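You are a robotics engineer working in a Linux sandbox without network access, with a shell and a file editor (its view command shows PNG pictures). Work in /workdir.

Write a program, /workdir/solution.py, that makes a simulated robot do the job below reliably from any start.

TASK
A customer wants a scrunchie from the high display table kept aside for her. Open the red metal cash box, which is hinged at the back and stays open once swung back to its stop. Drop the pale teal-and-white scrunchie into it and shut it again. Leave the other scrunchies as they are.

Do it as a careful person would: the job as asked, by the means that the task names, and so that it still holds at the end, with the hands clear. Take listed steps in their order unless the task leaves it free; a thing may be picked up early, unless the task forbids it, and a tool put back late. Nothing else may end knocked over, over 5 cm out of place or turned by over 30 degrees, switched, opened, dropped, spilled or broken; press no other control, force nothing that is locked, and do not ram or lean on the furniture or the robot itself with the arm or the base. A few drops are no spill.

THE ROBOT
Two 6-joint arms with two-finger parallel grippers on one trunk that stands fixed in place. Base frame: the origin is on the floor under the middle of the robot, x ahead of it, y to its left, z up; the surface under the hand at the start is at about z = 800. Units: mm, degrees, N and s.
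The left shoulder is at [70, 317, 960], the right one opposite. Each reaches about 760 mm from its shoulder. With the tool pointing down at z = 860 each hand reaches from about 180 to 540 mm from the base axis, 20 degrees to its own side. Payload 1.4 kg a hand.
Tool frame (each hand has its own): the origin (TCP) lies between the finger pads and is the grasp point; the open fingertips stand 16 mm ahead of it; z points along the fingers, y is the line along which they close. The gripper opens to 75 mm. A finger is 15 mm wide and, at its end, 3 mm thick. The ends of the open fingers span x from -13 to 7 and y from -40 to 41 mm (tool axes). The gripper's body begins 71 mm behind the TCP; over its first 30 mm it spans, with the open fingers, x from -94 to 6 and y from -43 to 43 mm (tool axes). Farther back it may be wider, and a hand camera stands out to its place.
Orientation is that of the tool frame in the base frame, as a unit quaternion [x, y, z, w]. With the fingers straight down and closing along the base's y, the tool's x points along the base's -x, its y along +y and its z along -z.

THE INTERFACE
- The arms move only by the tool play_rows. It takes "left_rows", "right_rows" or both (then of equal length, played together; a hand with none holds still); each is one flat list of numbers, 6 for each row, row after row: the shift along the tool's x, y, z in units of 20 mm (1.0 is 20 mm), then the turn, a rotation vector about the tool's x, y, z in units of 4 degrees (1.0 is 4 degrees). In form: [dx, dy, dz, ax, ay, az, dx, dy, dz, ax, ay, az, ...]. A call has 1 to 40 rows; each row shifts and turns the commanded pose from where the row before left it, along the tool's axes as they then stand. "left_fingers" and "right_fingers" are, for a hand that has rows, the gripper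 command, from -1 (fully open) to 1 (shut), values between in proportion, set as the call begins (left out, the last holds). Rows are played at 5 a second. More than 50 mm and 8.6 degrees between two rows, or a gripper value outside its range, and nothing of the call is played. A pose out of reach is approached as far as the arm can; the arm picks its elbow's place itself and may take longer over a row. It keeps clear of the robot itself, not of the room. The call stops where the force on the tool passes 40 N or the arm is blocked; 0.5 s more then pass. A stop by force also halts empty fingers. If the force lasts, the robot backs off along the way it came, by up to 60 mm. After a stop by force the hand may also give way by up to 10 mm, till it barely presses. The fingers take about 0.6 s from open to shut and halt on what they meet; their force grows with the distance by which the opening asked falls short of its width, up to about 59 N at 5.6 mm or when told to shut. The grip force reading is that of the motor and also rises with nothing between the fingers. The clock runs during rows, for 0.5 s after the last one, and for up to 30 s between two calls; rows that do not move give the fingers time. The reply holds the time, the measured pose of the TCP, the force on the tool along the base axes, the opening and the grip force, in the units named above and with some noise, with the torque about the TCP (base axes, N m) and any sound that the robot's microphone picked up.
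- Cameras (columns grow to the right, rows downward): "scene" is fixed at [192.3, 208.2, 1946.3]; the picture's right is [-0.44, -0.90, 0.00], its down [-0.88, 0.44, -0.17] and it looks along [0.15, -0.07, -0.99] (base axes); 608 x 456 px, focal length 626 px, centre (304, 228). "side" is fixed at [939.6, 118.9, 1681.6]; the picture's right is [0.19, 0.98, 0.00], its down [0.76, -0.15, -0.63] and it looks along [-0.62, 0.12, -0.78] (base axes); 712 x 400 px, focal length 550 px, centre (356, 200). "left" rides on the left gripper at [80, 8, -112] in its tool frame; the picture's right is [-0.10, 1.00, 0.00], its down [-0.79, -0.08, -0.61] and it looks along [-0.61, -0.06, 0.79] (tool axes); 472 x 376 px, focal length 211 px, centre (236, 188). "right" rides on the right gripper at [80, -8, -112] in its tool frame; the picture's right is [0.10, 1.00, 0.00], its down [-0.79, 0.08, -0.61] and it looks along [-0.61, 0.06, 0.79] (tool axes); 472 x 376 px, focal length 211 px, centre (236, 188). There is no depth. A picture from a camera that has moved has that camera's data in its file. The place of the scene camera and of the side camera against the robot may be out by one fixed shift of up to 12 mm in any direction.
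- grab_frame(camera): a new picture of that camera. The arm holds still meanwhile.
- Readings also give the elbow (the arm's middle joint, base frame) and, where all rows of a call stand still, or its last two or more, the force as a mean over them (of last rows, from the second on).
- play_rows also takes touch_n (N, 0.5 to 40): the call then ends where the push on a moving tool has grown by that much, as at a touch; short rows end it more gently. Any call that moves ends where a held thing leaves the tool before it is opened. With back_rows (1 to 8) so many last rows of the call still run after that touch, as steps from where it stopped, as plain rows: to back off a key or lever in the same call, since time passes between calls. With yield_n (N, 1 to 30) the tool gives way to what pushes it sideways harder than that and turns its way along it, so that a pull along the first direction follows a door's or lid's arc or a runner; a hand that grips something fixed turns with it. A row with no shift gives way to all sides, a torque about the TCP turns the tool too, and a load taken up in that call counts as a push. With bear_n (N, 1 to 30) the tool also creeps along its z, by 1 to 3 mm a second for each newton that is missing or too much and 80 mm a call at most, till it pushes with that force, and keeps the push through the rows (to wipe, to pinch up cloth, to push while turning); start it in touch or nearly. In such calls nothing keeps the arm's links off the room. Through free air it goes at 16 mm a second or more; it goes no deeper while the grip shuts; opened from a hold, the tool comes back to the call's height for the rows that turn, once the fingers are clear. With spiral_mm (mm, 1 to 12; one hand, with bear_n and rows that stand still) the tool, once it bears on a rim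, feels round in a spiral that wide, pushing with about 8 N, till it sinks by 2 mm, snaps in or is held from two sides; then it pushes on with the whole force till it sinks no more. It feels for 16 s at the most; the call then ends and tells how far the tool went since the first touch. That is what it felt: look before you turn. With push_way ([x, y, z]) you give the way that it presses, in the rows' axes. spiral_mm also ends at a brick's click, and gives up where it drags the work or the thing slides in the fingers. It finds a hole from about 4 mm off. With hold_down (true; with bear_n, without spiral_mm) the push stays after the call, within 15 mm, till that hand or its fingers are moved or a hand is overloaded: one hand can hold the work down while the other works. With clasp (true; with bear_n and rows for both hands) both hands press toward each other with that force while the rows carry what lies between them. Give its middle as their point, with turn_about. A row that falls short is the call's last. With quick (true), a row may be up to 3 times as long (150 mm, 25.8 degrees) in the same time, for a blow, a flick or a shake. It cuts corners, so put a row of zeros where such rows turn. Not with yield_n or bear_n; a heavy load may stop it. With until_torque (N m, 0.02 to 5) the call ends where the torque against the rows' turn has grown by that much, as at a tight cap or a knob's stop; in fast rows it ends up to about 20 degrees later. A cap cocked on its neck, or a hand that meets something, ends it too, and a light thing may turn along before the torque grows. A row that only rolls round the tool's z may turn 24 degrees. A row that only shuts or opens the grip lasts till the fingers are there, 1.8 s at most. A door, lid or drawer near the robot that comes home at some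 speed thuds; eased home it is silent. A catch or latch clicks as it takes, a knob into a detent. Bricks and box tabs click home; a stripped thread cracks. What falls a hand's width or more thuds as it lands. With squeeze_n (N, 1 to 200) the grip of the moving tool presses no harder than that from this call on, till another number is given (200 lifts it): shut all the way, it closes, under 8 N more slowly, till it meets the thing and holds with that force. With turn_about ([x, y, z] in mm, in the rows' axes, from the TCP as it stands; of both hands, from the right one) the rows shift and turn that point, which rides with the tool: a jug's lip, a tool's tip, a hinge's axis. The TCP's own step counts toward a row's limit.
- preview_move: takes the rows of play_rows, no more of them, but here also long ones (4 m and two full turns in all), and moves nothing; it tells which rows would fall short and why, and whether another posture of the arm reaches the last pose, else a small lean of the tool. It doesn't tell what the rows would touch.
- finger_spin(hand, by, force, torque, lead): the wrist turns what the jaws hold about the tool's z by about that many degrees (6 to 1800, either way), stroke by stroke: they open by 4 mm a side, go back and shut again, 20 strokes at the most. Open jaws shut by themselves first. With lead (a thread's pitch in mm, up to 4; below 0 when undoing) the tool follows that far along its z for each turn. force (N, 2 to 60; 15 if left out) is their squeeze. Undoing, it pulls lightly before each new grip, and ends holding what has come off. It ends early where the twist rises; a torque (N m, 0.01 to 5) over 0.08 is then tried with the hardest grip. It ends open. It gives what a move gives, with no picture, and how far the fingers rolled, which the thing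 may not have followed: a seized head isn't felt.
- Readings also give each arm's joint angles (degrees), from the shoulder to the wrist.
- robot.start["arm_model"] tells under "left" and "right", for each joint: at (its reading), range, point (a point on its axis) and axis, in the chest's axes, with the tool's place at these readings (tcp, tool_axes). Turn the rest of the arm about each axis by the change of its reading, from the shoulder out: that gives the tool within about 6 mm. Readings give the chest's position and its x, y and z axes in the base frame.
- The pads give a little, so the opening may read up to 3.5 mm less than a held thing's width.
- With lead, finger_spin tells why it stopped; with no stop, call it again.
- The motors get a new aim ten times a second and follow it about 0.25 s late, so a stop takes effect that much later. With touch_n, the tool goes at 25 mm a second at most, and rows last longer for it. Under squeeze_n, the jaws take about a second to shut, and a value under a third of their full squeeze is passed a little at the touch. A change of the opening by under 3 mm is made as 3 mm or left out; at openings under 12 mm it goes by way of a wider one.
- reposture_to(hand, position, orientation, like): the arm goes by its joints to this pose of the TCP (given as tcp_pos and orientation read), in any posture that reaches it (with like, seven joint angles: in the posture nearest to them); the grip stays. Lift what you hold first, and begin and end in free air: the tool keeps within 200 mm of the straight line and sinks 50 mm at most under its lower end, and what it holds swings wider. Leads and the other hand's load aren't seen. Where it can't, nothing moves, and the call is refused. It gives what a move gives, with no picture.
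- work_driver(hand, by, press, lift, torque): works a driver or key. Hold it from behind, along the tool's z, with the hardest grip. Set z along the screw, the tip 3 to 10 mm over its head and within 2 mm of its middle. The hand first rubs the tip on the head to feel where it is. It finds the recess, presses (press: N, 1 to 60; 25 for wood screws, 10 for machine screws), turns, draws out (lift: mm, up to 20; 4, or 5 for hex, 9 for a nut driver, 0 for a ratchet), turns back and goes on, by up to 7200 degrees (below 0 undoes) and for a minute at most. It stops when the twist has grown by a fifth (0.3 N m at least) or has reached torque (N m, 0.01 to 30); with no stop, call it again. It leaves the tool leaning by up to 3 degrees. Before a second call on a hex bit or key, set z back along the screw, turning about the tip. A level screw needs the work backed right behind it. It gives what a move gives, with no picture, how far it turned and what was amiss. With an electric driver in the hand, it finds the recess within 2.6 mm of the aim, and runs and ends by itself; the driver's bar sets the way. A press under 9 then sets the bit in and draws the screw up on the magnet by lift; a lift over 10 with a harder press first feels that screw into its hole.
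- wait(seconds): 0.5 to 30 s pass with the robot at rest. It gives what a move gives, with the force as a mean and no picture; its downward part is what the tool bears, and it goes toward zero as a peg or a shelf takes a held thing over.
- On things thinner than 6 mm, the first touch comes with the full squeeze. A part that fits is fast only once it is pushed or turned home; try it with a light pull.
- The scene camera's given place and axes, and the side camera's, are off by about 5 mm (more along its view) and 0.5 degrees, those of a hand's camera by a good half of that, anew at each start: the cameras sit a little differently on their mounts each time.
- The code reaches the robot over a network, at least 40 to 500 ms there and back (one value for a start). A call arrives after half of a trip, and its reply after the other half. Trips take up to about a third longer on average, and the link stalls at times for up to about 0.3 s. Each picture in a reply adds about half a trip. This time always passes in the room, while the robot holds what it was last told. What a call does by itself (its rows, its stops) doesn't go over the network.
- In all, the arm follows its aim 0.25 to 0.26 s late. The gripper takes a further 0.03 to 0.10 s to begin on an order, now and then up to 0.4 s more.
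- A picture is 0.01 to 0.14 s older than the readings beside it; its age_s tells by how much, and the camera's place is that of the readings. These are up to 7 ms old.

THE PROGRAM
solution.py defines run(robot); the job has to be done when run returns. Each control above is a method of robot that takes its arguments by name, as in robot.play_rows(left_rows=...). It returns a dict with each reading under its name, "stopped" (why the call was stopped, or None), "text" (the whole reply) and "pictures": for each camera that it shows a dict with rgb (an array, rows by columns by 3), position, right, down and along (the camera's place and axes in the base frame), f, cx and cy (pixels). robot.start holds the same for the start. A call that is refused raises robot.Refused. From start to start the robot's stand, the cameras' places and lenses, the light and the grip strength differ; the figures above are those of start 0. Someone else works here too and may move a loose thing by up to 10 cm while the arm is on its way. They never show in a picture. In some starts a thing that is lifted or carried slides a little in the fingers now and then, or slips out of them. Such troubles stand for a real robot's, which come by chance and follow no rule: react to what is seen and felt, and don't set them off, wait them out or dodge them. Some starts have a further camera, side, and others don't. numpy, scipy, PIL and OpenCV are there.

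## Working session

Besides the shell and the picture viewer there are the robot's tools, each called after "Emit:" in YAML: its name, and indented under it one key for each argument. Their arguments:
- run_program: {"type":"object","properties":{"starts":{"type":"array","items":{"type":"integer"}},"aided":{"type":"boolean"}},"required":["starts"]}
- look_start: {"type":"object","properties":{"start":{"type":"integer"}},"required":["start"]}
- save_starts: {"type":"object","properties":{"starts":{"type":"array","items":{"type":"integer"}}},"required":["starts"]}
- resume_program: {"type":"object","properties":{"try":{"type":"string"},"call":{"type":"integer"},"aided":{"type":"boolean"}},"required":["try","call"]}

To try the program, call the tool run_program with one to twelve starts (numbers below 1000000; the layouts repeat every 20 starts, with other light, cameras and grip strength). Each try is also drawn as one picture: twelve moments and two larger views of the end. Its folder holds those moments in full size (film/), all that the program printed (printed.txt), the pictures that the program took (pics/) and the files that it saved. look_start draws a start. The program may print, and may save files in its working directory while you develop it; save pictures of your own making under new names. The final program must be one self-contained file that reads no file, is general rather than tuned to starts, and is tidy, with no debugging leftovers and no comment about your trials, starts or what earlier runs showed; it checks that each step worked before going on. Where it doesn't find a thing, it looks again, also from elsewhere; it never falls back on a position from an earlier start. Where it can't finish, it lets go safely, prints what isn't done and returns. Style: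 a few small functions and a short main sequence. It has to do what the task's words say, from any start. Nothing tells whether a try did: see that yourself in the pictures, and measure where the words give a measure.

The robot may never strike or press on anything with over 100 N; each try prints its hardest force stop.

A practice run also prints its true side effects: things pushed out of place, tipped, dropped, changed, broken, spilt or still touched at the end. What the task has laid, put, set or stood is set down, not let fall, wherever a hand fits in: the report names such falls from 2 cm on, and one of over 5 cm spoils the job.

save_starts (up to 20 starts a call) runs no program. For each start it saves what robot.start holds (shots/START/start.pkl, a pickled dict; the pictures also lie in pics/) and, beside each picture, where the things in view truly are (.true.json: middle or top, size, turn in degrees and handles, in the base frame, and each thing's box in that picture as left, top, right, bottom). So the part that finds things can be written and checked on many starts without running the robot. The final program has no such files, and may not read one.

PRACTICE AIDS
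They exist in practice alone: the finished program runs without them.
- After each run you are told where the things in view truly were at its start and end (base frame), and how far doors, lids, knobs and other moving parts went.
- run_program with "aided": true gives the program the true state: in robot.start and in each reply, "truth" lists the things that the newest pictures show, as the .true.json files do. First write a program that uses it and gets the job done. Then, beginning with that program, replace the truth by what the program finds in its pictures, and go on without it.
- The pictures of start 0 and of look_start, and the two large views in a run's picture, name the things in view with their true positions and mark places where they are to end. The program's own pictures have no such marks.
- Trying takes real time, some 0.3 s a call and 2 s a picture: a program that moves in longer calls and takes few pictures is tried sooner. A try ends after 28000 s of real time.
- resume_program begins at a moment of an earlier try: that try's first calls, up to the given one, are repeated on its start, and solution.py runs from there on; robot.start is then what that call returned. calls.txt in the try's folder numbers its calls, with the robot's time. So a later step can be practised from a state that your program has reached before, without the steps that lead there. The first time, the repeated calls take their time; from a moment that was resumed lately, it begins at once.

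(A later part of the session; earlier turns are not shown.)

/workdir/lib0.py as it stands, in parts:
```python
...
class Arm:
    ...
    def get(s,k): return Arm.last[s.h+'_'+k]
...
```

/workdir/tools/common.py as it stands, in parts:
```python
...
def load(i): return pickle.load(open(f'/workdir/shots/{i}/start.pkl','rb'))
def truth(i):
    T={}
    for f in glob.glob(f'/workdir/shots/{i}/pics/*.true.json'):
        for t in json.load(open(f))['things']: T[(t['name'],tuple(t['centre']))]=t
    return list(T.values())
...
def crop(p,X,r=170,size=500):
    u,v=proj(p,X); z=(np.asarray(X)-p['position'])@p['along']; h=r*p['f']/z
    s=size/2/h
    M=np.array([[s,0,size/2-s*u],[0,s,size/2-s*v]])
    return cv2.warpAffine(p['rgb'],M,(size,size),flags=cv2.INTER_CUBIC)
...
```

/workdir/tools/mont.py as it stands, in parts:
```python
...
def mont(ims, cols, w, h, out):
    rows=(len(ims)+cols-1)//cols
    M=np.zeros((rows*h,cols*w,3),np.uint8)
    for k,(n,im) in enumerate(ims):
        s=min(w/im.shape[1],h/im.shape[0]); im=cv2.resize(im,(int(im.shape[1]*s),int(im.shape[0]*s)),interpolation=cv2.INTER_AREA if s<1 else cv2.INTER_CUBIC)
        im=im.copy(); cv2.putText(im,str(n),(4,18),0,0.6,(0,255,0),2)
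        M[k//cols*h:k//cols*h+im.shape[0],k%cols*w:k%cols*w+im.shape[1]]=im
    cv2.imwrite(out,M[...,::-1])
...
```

View /workdir/view/b.png

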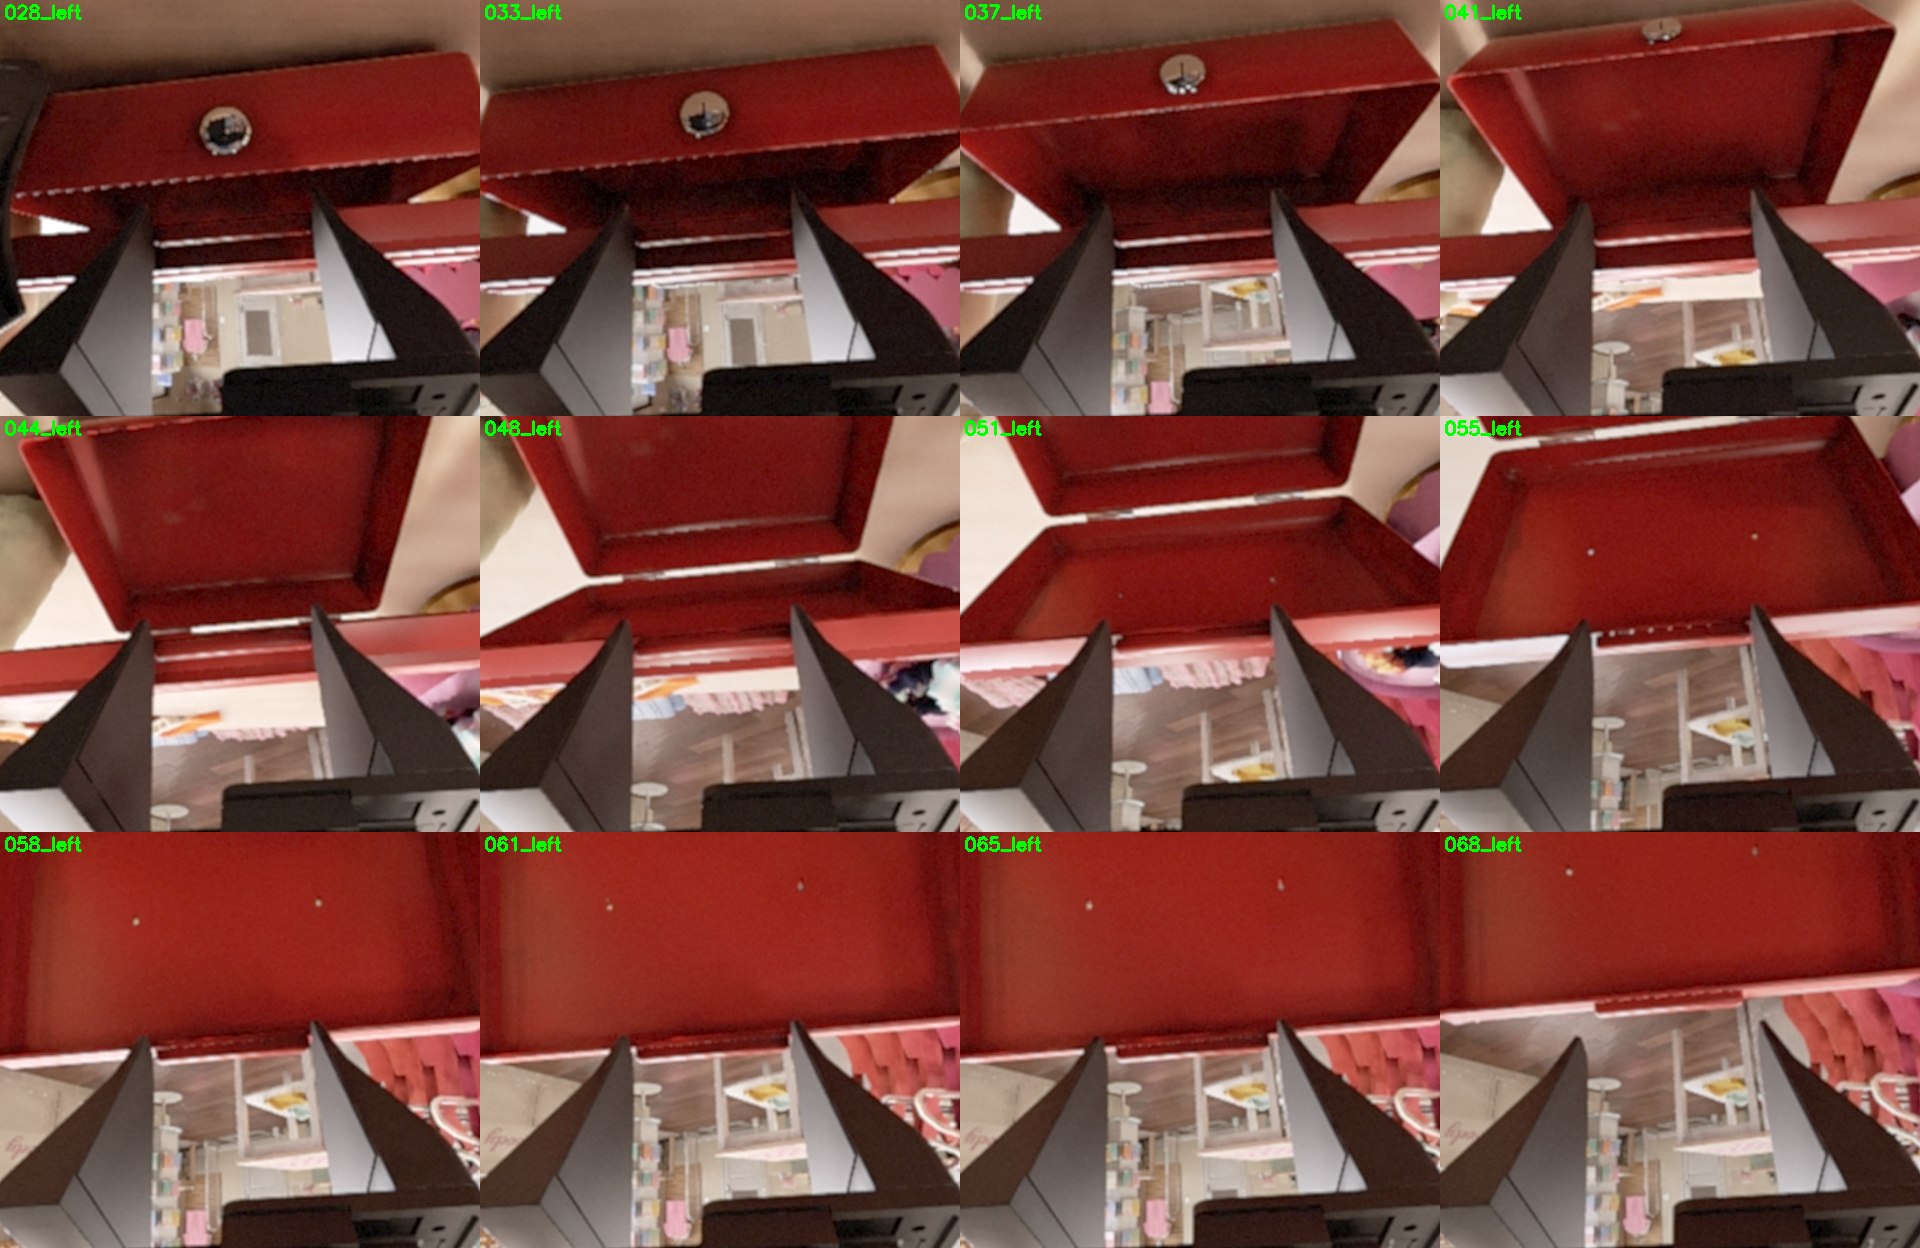

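View /workdir/runs/016_start12/film.png

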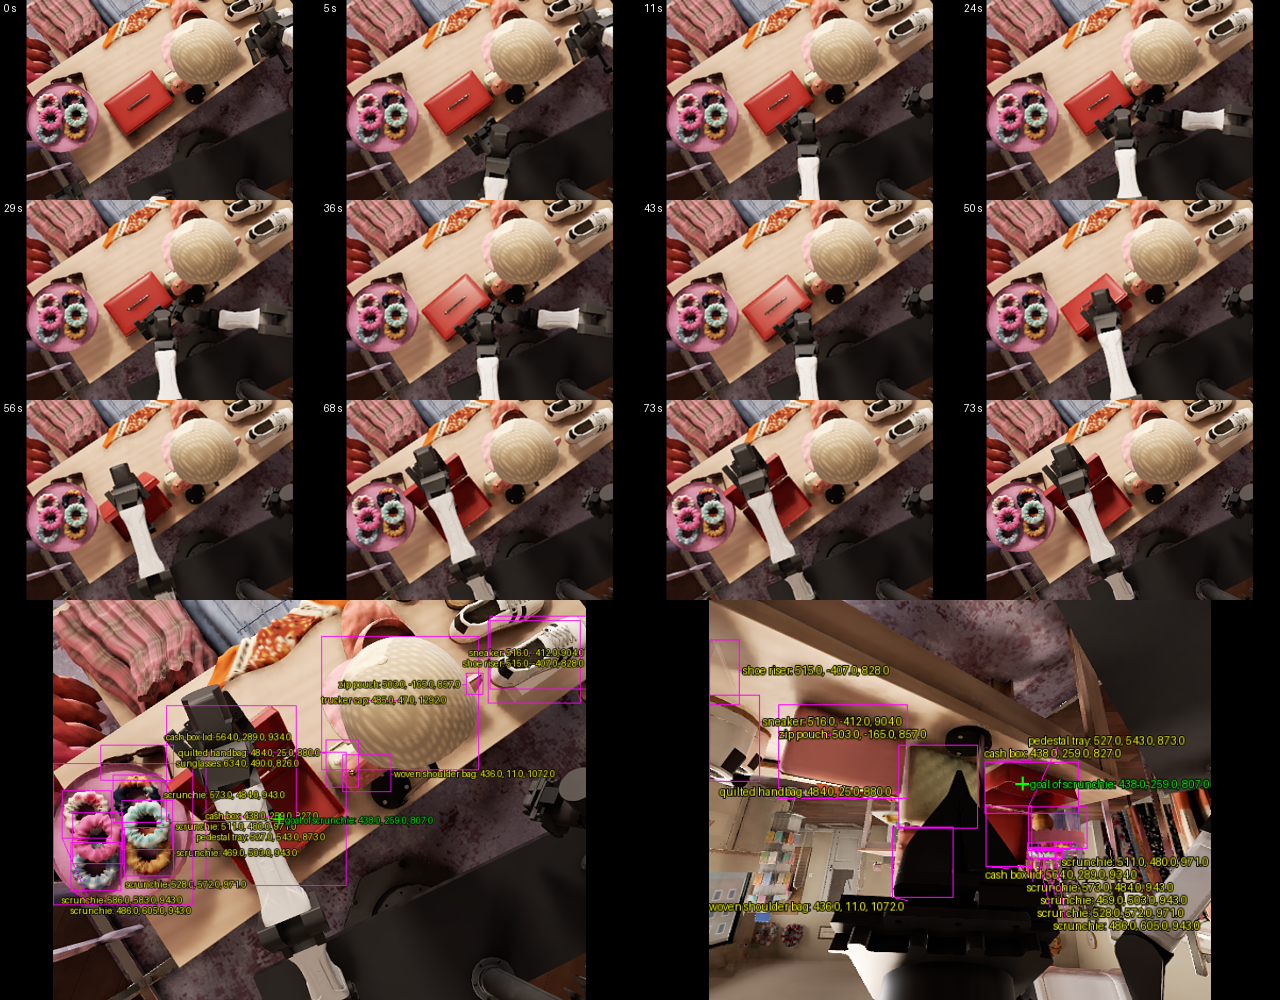

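```bash
cd /workdir/tools; cat shape2.py; echo -----; cat fing.py; echo -----; cat an.py; python3 - <<'EOF'
import pickle,numpy as np
L=pickle.load(open('/workdir/runs/016_start12/log.pkl','rb'))
for r in L:
    T={t['name']:t for t in r.get('truth',[])}
    if 'pedestal tray' in T and 'side' in r.get('pictures',{}): print(T['pedestal tray']['centre'],T['pedestal tray']['yaw'],T.get('cash box lid',{}).get('now'))
print([k for k in L[-1]], [k for k in L[-1]['pictures']['side']]); print(L[-3]['text'])
EOF
```

```text
from common import *
from shape import adj, gmask, ring
from scipy.optimize import least_squares
from scipy.spatial.transform import Rotation as Rot
from scipy.spatial import ConvexHull
np.set_printoptions(precision=2,suppress=True,linewidth=200)
S0=dict(d0=75.7,w0=117.5,c0=3,d1=83,w1=125,c1=4.5,z2=77.4,d2=81,w2=123,c2=5,z3=84,d3=70,w3=112,c3=4,dk=-85,zk=32)
def verts(s): return np.array(ring(s['d0'],s['w0'],s['c0'],0)+ring(s['d1'],s['w1'],s['c1'],53)+ring(s['d2'],s['w2'],s['c2'],s['z2'])+ring(s['d3'],s['w3'],s['c3'],s['z3'])+[(s['dk'],0,s['zk'])])
def redness(rgb):
    L=np.log(rgb+12.); return L[...,0]-L[...,1]-np.abs(L[...,1]-L[...,2])
def profiles(img,c,n,s):
    T=n[:,::-1]*[-1,1]
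    P=c[:,None]+s[None,:,None]*n[:,None]
    return np.mean([cv2.remap(img,(P+T[:,None]*o).astype(np.float32),None,cv2.INTER_LINEAR,borderValue=np.nan) for o in(-1.5,-.5,.5,1.5)],0)
def search(p,X,rad,mask,Rb):
    uv=proj(p,X)-0.5; h=ConvexHull(uv[:32]).vertices; E=[(a,b,0) for a,b in zip(h,np.roll(h,-1))]
    if p['rgb'].shape[1]==472:
        hs={frozenset(e[:2]) for e in E}
        for a,b,lo in((20,22,12),(17,21,9)):
            nn=np.cross(X[b]-X[a],X[lo]-X[a]); nn*=np.sign(nn@(X[a]-X[:32].mean(0))); v=p['position']-(X[a]+X[b])/2
            if nn@v/np.linalg.norm(nn)/np.linalg.norm(v)>0.12 and frozenset((a,b)) not in hs:
                e=uv[b]-uv[a]; 
                if np.array([e[1],-e[0]])@(uv[lo]-uv[a])>0: a,b=b,a
                E.append((a,b,1))
    rows=[]
    for a,b,k in E:
        e=uv[b]-uv[a]; L=np.linalg.norm(e); N=int(min(L,600)/4)
        rows+=[(a,b,(i+.5)/N,e[1]/L,-e[0]/L,k) for i in range(N)]
    m=np.array(rows); a,b,t,n=m[:,0].astype(int),m[:,1].astype(int),m[:,2:3],m[:,3:5]
    c=proj(p,X[a]*(1-t)+X[b]*t)-.5; s=np.arange(-rad-3,rad+3.1,.5)
    img=p['rgb'].astype(np.float32); img[mask>0]=np.nan
    col=profiles(img,c,n,s); col[(c.min(1)<rad+4)|(c[:,0]>img.shape[1]-rad-5)]=np.nan
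    ok=np.isfinite(col).all((1,2)); m,c,n,col=m[ok],c[ok],n[ok],col[ok]
    f=np.clip(redness(col),0,.7); f=np.where(m[:,5:6]>0,-np.log(col[...,0]+12),f)
    g=np.where(m[:,5:6]>0,2*(f[:,4:-8]-f[:,8:-4]),f[:,:-12]-f[:,12:]+f[:,2:-10]-f[:,10:-2])
    i=g.argmax(1); ok=g.max(1)>.3
    W=col[np.arange(len(m))[:,None],i[:,None]+np.arange(13)]
    inner=m[:,5]>0
    ci=np.where(inner[:,None],W[:,1:4].mean(1),W[:,:3].mean(1)); co=np.where(inner[:,None],W[:,9:11].mean(1),W[:,10:].mean(1)); v=ci-co
    al=np.clip(((W[:,2:11]-co[:,None])*v[:,None]).sum(2)/((v*v).sum(1)[:,None]+1e-6),0,1)
    pos=s[i+2]-.25+al.sum(1)*.5
    out=np.c_[m[:,:5],c+pos[:,None]*n][ok]
    if p['rgb'].shape[1]==472:
        u=uv[32]; z=(X[32]-p['position'])@p['along']; r=p['f']*11/z
        v=p['position']-X[32]; cosv=-(v@Rb[:,0])/np.linalg.norm(v)
        R=int(r*1.6+rad); x0,y0=int(u[0])-R,int(u[1])-R
        if cosv>.45 and x0>0 and y0>0 and not mask[int(u[1]),int(u[0])]:
            sub=p['rgb'][y0:y0+2*R,x0:x0+2*R].astype(float); gm=(redness(sub)<.45)&(mask[y0:y0+2*R,x0:x0+2*R]==0)
            N,lab,st,ce=cv2.connectedComponentsWithStats(gm.astype(np.uint8))
            cand=[k for k in range(1,N) if .35<st[k,4]/(np.pi*r*r)<1.3 and st[k,0]>0 and st[k,1]>0 and st[k,0]+st[k,2]<2*R and st[k,1]+st[k,3]<2*R]
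            if cand:
                e=ce[cand[0]]+[x0,y0]; out=np.r_[out,[[32,32,0,1,0,*e],[32,32,0,0,1,*e]]*3]
    return out
def resid(p,X,m):
    a,b,t=m[:,0].astype(int),m[:,1].astype(int),m[:,2:3]
    return ((proj(p,X[a]*(1-t)+X[b]*t)-.5-m[:,5:7])*m[:,3:5]).sum(1)
def rob(r,c): return np.sign(r)*c*np.sqrt(np.log1p((r/c)**2))
Rb=Rot.from_euler('z',11,degrees=True).as_matrix()
def world(s,c): return verts(s)@Rb.T+c
def fit(it,s,rads):
    X=world(s,it['c'])
    for rad in rads:
        m=search(adj(it['p'],it['x']),X,rad,it['mask'],Rb); it['m']=m
        it['x']=least_squares(lambda x:np.r_[rob(resid(adj(it['p'],x),X,m),max(.6,rad/4))/max(1,rad/4),x/it['sig']],it['x']).x
def item(name,p,c,w,hand):
    return dict(name=name,p=p,c=np.array(c,float),x=np.zeros(6),mask=gmask(p,w),sig=np.array([6,6,6,2.5,2.5,2.5]) if hand else np.array([8,8,8,.5,.5,.5]))
def draw(it,s,z=2):
    q=adj(it['p'],it['x']); im=cv2.resize(it['p']['rgb'],None,fx=z,fy=z,interpolation=cv2.INTER_CUBIC); im=(255*(im/255.)**.7).astype(np.uint8)
    X=world(s,it['c']); uv=proj(q,X)*z-.5; o=[0,1,5,4,6,7,3,2]
    for r in range(4): cv2.polylines(im,[np.int32(uv[r*8:r*8+8][o]*16)],True,(0,255,255),1,cv2.LINE_AA,4)
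    for u in it['m'][:,5:7]: cv2.circle(im,tuple(np.int32((u+.5)*z)),1,(0,255,0),-1)
    return im
if __name__=='__main__':
    items=[]
    for run in('002_start12','003_start4'):
        for f in sorted(glob.glob(f'../runs/{run}/pics/*left.png'))[1:]:
            n=run[:3]+f[-13:-9]; items.append(item(n,loadpic(f),[457,243,800],0 if n in('002/019','003/013','003/015','003/017','003/020') else 75,True))
    for i in (0,2,3,6,13,17,18):
        st=load(i); c=[t for t in truth(i) if t['name']=='cash box'][0]['centre'][:2]+[800]
        for cam in('scene','side'): items.append(item(f'{i}{cam}',st['pictures'][cam],c,0,False))
    s=dict(S0); K=list(s)
    for rnd in range(4):
        for it in items: fit(it,s,(16,12,10,8,5,3,3) if rnd==0 else (4,3))
        def one(x,e,it): return np.r_[resid(adj(it['p'],e),world(dict(zip(K,x)),it['c']),it['m'])]
        for gn in range(4):
            x=np.array([s[k] for k in K]); sg=np.array([.01 if k=='w1' else 4 for k in K]); H=np.diag(1/sg**2); g=(x-np.array(list(S0.values())))/sg**2; keep=[]
            for it in items:
                e=it['x']; r=one(x,e,it); w=1/(1+(r/.6)**2)
                A=np.array([(one(x+.01*u,e,it)-r)/.01 for u in np.eye(len(K))]).T; B=np.array([(one(x,e+.01*u,it)-r)/.01 for u in np.eye(6)]).T
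                Hb=np.linalg.inv(B.T*w@B+np.diag(1/it['sig']**2)); gb=B.T@(w*r)+e/it['sig']**2; C=A.T*w@B
                H+=A.T*w@A-C@Hb@C.T; g+=A.T@(w*r)-C@Hb@gb; keep.append((Hb,gb,C))
            dx=-np.linalg.solve(H,g); s=dict(zip(K,x+dx))
            for it,(Hb,gb,C) in zip(items,keep): it['x']=it['x']-Hb@(gb+C.T@dx)
        print({k:round(float(v),1) for k,v in s.items()})
    for it in items:
        r=resid(adj(it['p'],it['x']),world(s,it['c']),it['m']); print(it['name'],it['x'],len(r),round(np.median(abs(r)),2),round(np.mean(abs(r)<1),2),(it['m'][:,0]==32).any())
    pickle.dump((s,items),open('../view/shape.pkl','wb'))
    from mont import mont
    mont([(it['name'],draw(it,s)[:560,150:850]) for it in [items[k] for k in(2,4,5,9,12,15)]],3,660,528,'../view/a.png')
-----
from shape2 import *
import os
# symmetric finger outline: inner face's far edge (x,z) at y=37.5, and the outer edge (x,y,z)
F0=np.array([ -2,16, -9,9, -20,-8, -42,-37,   41,15, 44,0, 47,-14, 53,-36, 58,-54.])
def segs(F,w=37.5):
    I=np.array([(x,w,z) for x,z in F[:8].reshape(-1,2)]); O=np.array([(8,y+w-37.5,z) for y,z in F[8:].reshape(-1,2)])
    X=np.r_[I,O,I*[1,-1,1],O*[1,-1,1]]
    E=[(i+1,i) for i in range(3)]+[(i,i+1) for i in range(4,8)]
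    E+=[(b+9,a+9) for a,b in E]
    return X,E
def toolcam(r,p,hand):
    R=Rot.from_quat(r[hand+'_orientation']).as_matrix(); c=dict(p); c['position']=R.T@(p['position']-r[hand+'_tcp_pos'])
    for k in('right','down','along'): c[k]=R.T@p[k]
    return c
def fsearch(p,X,E,rad):
    uv=proj(p,X)-.5; rows=[]
    for a,b in E:
        e=uv[b]-uv[a]; L=np.linalg.norm(e); N=max(1,int(L/3))
        rows+=[(a,b,(i+.5)/N,e[1]/L,-e[0]/L) for i in range(N)]
    m=np.array(rows); a,b,t,n=m[:,0].astype(int),m[:,1].astype(int),m[:,2:3],m[:,3:5]
    c=proj(p,X[a]*(1-t)+X[b]*t)-.5; s=np.arange(-rad-3,rad+3.1,.5)
    col=profiles(p['rgb'].astype(np.float32),c,n,s); f=np.log(col.max(2)+25)
    g=f[:,9:-3]-f[:,3:-9]; i=g.argmax(1); ok=g.max(1)>.3
    W=col[np.arange(len(m))[:,None],i[:,None]+np.arange(13)]
    ci,co=W[:,:3].mean(1),W[:,10:].mean(1); v=ci-co
    al=np.clip(((W[:,2:11]-co[:,None])*v[:,None]).sum(2)/((v*v).sum(1)[:,None]+1e-6),0,1)
    return np.c_[m,c+(s[i+2]-.25+al.sum(1)*.5)[:,None]*n][ok]
if __name__=='__main__':
    items=[]
    for i in range(40):
        if not os.path.exists(f'../shots/{i}/start.pkl'): continue
        s=load(i)
        for h in('left','right'):
            if h=='left' and s['left_tcp_pos'][1]>600: continue
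            items.append(dict(name=f'{i}{h}',p=toolcam(s,s['pictures'][h],h),x=np.zeros(6)))
    for run,k in(('002_start12',2),('003_start4',1)):
        L=pickle.load(open(f'../runs/{run}/log.pkl','rb')); V=[]
        for r in L[1:]:
            if 'left_tcp_pos' in r: last=r
            elif 'left' in r['pictures']: V.append(toolcam(last,r['pictures']['left'],'left'))
        for j in(0,k): items.append(dict(name=run,p=V[j],x=np.zeros(6)))
    sig=np.array([3,3,3,.3,.3,.3]); F=F0.copy()
    for rnd in range(7):
        X,E=segs(F)
        for it in items:
            if rnd<3: it['x']=np.zeros(6)
            for rad in((10,7,4) if rnd<3 else (3,)):
                m=it['m']=fsearch(adj(it['p'],it['x']),X,E,rad)
                it['x']=least_squares(lambda x:np.r_[rob(resid(adj(it['p'],x),X,m),max(.6,rad/4))/max(2,rad/2),x/sig],it['x']).x
        for gn in range(3):
            H=np.eye(len(F))/9; g=(F-F0)/9; keep=[]
            for it in items:
                one=lambda F,e:resid(adj(it['p'],e),segs(F)[0],it['m'])
                e=it['x']; r=one(F,e); w=1/(1+(r/(2 if rnd<2 else .6))**2)/4
                A=np.array([(one(F+.01*u,e)-r)/.01 for u in np.eye(len(F))]).T; B=np.array([(one(F,e+.01*u)-r)/.01 for u in np.eye(6)]).T
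                Hb=np.linalg.inv(B.T*w@B+np.diag(1/sig**2)); gb=B.T@(w*r)+e/sig**2; C=A.T*w@B
                H+=A.T*w@A-C@Hb@C.T; g+=A.T@(w*r)-C@Hb@gb; keep.append((Hb,gb,C))
            dx=-np.linalg.solve(H,g); F=F+dx
            for it,(Hb,gb,C) in zip(items,keep): it['x']=it['x']-Hb@(gb+C.T@dx)
    print(np.round(F,1).tolist()); X,E=segs(F)
    xs=np.array([it['x'] for it in items]); print(xs.mean(0),xs.std(0))
    for h in('left','right'): print(h,np.mean([it['x'] for it in items if h in it['name']],0))
    for it in items[:6]+items[-4:]:
        r=resid(adj(it['p'],it['x']),X,it['m']); print(it['name'],it['x'],len(r),round(np.median(abs(r)),2),round(np.mean(abs(r)<1),2))
    from mont import mont
    L=[]
    for it in items[:2]+items[-3::2]:
        im=zoom(it['p']['rgb'],90,140,390,280,3,.6,0); uv=(proj(adj(it['p'],it['x']),X)-.5-[90,140])*3
        for a,b in E: cv2.line(im,tuple(np.int32(uv[a])),tuple(np.int32(uv[b])),(0,255,255),1)
        L.append((it['name'],im))
    mont(L,2,900,420,'../view/a.png')
-----
from fing import *
from kin import Kin
import sys
np.set_printoptions(precision=1)
S,_=pickle.load(open('../view/shape.pkl','rb'))
FX,FE=segs(np.array([-1.7, 15.6, -9.7, 9.3, -20.9, -5.8, -41.2, -37.5, 38.4, 14.5, 41.2, 0.1, 43.8, -14.5, 53.0, -36.3, 60.0, -53.2]))
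def views(run):
    L=pickle.load(open(glob.glob(f'../runs/{run}*/log.pkl')[0],'rb')); V=[]
    for r in L[1:]:
        if 'left_tcp_pos' in r: last=r
        elif 'left' in r['pictures']: V.append((last,r['pictures']['left']))
    return L,V
L,V=views('002'); L4,V4=views('004'); k=Kin(L[0]); c=np.array([457,243,800.])
def true(v,x):
    q=np.array(v['left_joint angles'])[k.idx]; p,R=k.fk(q); p2,R2=k.fk(q+x[:6])
    return v['left_tcp_pos']+p2-p+x[12:15], R2@R.T@Rot.from_quat(v['left_orientation']).as_matrix()
def cam(v,p,x):
    t=adj(toolcam(v,p,'left'),x[6:12]); P,R=true(v,x); t['position']=P+R@t['position']
    for a in('right','down','along'): t[a]=R@t[a]
    return t
use=V[:5]+V4[:2]; x=np.r_[-1,-.8,1,-1.7,-2.4,.4,-1.3,3.6,3.5,0,0,0,-2,0,0]; sig=np.r_[[2]*6,[3]*3,[.3]*3,[5]*3]; X=world(S,c)
for rad in(6,4,3,3):
    M=[search(cam(v,p,x),X,rad,gmask(p,75),Rb) for v,p in use]; Fm=[fsearch(adj(toolcam(v,p,'left'),x[6:12]),FX,FE,rad) for v,p in use]
    x=least_squares(lambda x:np.concatenate([rob(resid(cam(v,p,x),X,m),.7) for (v,p),m in zip(use,M)]+[rob(resid(adj(toolcam(v,p,'left'),x[6:12]),FX,m),.7)/2 for (v,p),m in zip(use,Fm)]+[x/sig]),x).x
print(x,[round(np.median(abs(resid(cam(v,p,x),X,m))),2) for (v,p),m in zip(use,M)])
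for v,p in V4:
    P,R=true(v,x); print('tip',Rb.T@(P+R@[3,-37.5,16]-c),'read',Rb.T@(v['left_tcp_pos']+Rot.from_quat(v['left_orientation']).as_matrix()@[3,-37.5,16]-c))
ims=[]
for v,p in V4[1:4]:
    q=cam(v,p,x); im=zoom(p['rgb'],150,110,230,200,8,.6,0)
    def line(A,col): cv2.polylines(im,[np.int32((proj(q,np.array(A)@Rb.T+c)-.5-[150,110])*8)],False,col,1)
    line([(-83,35,59),(-89.5,35,59),(-89.5,-35,59),(-83,-35,59)],(0,255,0)); line([(-83,35,66),(-89.5,35,66),(-89.5,-35,66),(-83,-35,66)],(0,255,255)); line([(-83.2,60,53),(-83.2,-60,53)],(255,255,0))
    ims.append(im)
save('../view/a.png',np.hstack(ims))
[521.0, 534.0, 873.0] 100.0 None
[521.0, 534.0, 873.0] 100.0 9.5
[521.0, 534.0, 873.0] 100.0 9.5
[521.0, 534.0, 873.0] 100.0 18.4
[521.0, 534.0, 873.0] 100.0 32.3
[521.0, 534.0, 873.0] 100.0 46.7
[521.0, 534.0, 873.0] 100.0 61.3
[521.0, 534.0, 873.0] 100.0 75.8
[524.0, 537.0, 873.0] 103.0 87.8
[527.0, 542.0, 873.0] 107.0 100.3
[527.0, 543.0, 873.0] 108.0 105.0
[527.0, 543.0, 873.0] 108.0 105.0
[527.0, 543.0, 873.0] 108.0 105.0
['stopped', 'text', 'taken', 'truth', 'pictures'] ['position', 'right', 'down', 'along', 'f', 'cx', 'cy', 'age_s', 'rgb']
time: 72.2
left_tcp_pos: [559.0, 287.8, 1050.6]
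left_orientation: [-0.111, 0.956, 0.056, 0.265]
left_ft_force: [-4.4, -0.6, -3.4]
left_mean force: [-8.25, 0.12, -4.74]
left_moment: [0.04, -0.06, 0.03]
left_width: 75.1
left_finger_force: 0.0
left_joint angles: [4.0, 42.8, 0.0, 30.9, 76.8, 101.5, 14.2]
left_elbow: [258.9, 286.0, 1154.0]
right_tcp_pos: [229.4, -171.1, 999.0]
right_orientation: [-0.325, 0.896, 0.103, 0.284]
right_ft_force: [-1.9, 1.0, -2.3]
right_mean force: [-0.71, 0.52, -1.2]
right_moment: [-0.01, -0.06, -0.01]
right_width: 0.0
right_finger_force: 42.0
right_joint angles: [36.3, -36.5, 0.0, 129.2, 52.2, 88.0, -2.9]
right_elbow: [-49.9, -380.9, 1171.9]
left joints allow a turn about the tool's z of: [130.0, -100.0]
chest position: [-0.0, 0.1, 959.9]
chest axes: [[1.0, 0.0, 0.0], [0.0, 1.0, 0.0], [0.0, 0.0, 1.0]]
```

```bash
cd /workdir; sed -n '/^def gmask/,/^def /p' tools/shape.py; cat tools/mont.py; python3 - <<'EOF'
import pickle,numpy as np
s=pickle.load(open('/workdir/shots/0/start.pkl','rb'))
print(s['left_orientation'],s['left_tcp_pos'],s['pictures']['left']['position'],s['pictures']['left']['right'],type(s['left_tcp_pos']))
L=pickle.load(open('/workdir/runs/016_start12/log.pkl','rb'))
print(list(L[5].keys()))
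from scipy.spatial.transform import Rotation as Rot
last=L[0]
for r in L[:70]:
    if 'left_tcp_pos' in r: last=r
    if 'left' in r.get('pictures',{}):
        p=r['pictures']['left']; R=Rot.from_quat(last['left_orientation']).as_matrix(); print(np.round(R.T@(np.array(p['position'])-last['left_tcp_pos']),2),np.round(R.T@p['along'],4),p['age_s'])
EOF
```

```text
def gmask(p,w):
    m=np.zeros(p['rgb'].shape[:2],np.uint8)
    if p['rgb'].shape[1]==472:
        if w>40:
            for P in ([(168,158),(186,158),(190,300),(60,300),(60,265),(140,205)],[(278,150),(296,150),(318,178),(410,265),(410,300),(294,300)]): cv2.fillPoly(m,[np.array(P)],1)
        else: cv2.fillPoly(m,[np.array([(222,152),(240,152),(310,250),(310,300),(155,300),(155,250)])],1)
        m[258:]=1
    return m
def search(p,X,rad,feat,mask):
import pickle, numpy as np, cv2, sys
def mont(ims, cols, w, h, out):
    rows=(len(ims)+cols-1)//cols
    M=np.zeros((rows*h,cols*w,3),np.uint8)
    for k,(n,im) in enumerate(ims):
        s=min(w/im.shape[1],h/im.shape[0]); im=cv2.resize(im,(int(im.shape[1]*s),int(im.shape[0]*s)),interpolation=cv2.INTER_AREA if s<1 else cv2.INTER_CUBIC)
        im=im.copy(); cv2.putText(im,str(n),(4,18),0,0.6,(0,255,0),2)
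        M[k//cols*h:k//cols*h+im.shape[0],k%cols*w:k%cols*w+im.shape[1]]=im
    cv2.imwrite(out,M[...,::-1])
if __name__=='__main__':
    S={}
    for i in range(20):
        try: S[i]=pickle.load(open(f'shots/{i}/start.pkl','rb'))
        except: pass
    L=[(i,s['pictures']['scene']['rgb']) for i,s in S.items()]
    mont(L[:9],3,608,456,'view/sc1.png'); mont(L[9:],3,608,456,'view/sc2.png')
    L=[(i,s['pictures']['side']['rgb']) for i,s in S.items() if 'side' in s['pictures']]
    mont(L,4,500,300,'view/sd.png')
[-0.003, 1.0, 0.008, 0.001] [160.1, 536.7, 887.3] [ 79.6 543.  998.6] [0.0922 0.9956 0.0161] <class 'list'>
['stopped', 'text', 'time', 'left_tcp_pos', 'left_orientation', 'left_ft_force', 'left_moment', 'left_width', 'left_finger_force', 'left_joint angles', 'left_elbow', 'right_tcp_pos', 'right_orientation', 'right_ft_force', 'right_moment', 'right_width', 'right_finger_force', 'right_joint angles', 'right_elbow', "right joints allow a turn about the tool's z of", 'chest position', 'chest axes', 'truth', 'pictures', 'right_cmd']
[  80.3     7.56 -111.46] [-0.6101 -0.0601  0.79  ] 0.032
[  80.31    7.34 -111.45] [-0.6102 -0.0589  0.7901] 0.03
[  79.94    7.74 -112.08] [-0.6094 -0.0602  0.7906] 0.041
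[  80.22    7.57 -111.12] [-0.6106 -0.0596  0.7897] 0.031
[  80.13    7.85 -111.45] [-0.6096 -0.0602  0.7904] 0.027
[  80.29    7.08 -111.41] [-0.6101 -0.0584  0.7902] 0.048
[  80.02    7.66 -111.58] [-0.61   -0.0605  0.7901] 0.019
[  79.87    7.4  -111.31] [-0.6097 -0.0574  0.7905] 0.032
[  80.23    7.75 -111.52] [-0.6096 -0.0599  0.7905] 0.026
[  79.96    7.16 -111.75] [-0.6091 -0.0579  0.791 ] 0.033
[  80.26    7.51 -111.51] [-0.6098 -0.0592  0.7903] 0.026
[  80.5     7.5  -111.43] [-0.6115 -0.0591  0.789 ] 0.023
[  80.35    7.57 -111.53] [-0.6093 -0.0575  0.7907] 0.027
[  80.3     7.74 -111.57] [-0.609  -0.0588  0.791 ] 0.046
[  80.48    7.84 -111.48] [-0.6104 -0.0598  0.7899] 0.034
```

```bash
cd /workdir/tools; python3 - <<'EOF'
from common import *
from mont import mont
import os
L=[]
for i in range(0,40):
    if not os.path.exists(f'../shots/{i}/start.pkl'): continue
    s=load(i); t=[t for t in truth(i) if t['name']=='scrunchie' and t['yaw']==-10][0]
    L.append((str(i),crop(s['pictures']['scene'],np.array(t['centre'])+[20,50,0],150,200)))
mont(L,9,200,200,'../view/a.png')
EOF
```

```text
Traceback (most recent call last):
  File "<stdin>", line 7, in <module>
IndexError: list index out of range
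```

View /workdir/view/a.png

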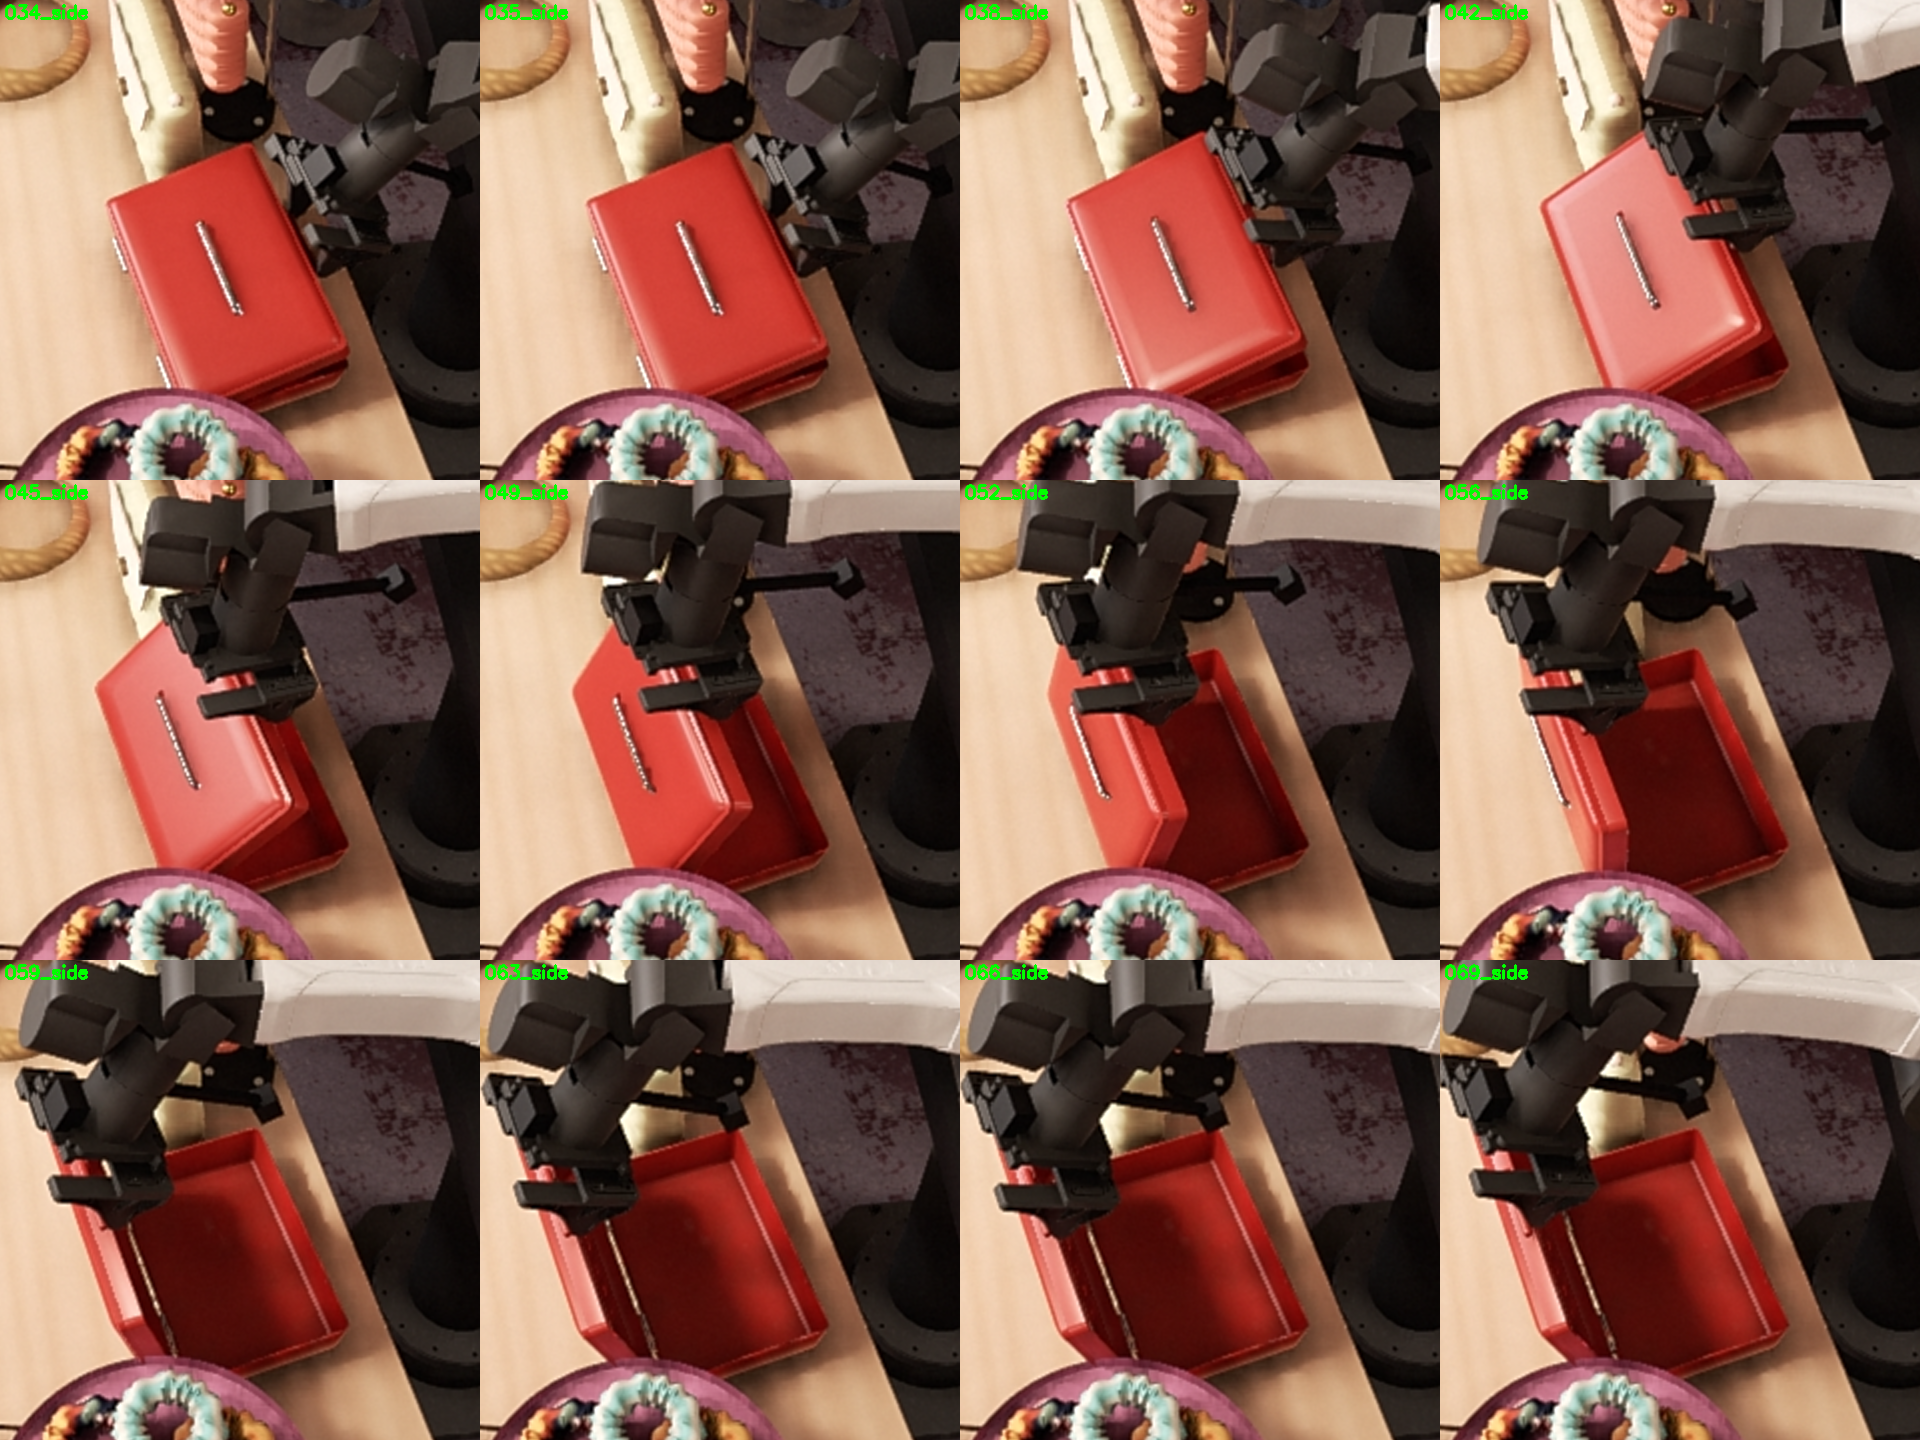

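```bash
cd /workdir/tools; cat >> common.py <<'EOF'
def boxc(i): return np.array([t for t in truth(i) if t['name']=='cash box'][0]['centre'][:2]+[800.])
def teal(i): return boxc(i)+[40,230.5,171]
import os
STARTS=[i for i in range(200) if os.path.exists(f'/workdir/shots/{i}/start.pkl')]
EOF
python3 - <<'EOF'
from common import *
from mont import mont
L=[]
for i in STARTS:
    s=load(i); 
    L.append((str(i),crop(s['pictures']['scene'],teal(i)+[20,50,0],150,170)))
mont(L,9,170,170,'../view/a.png')
EOF
```

```text
(no output)
```

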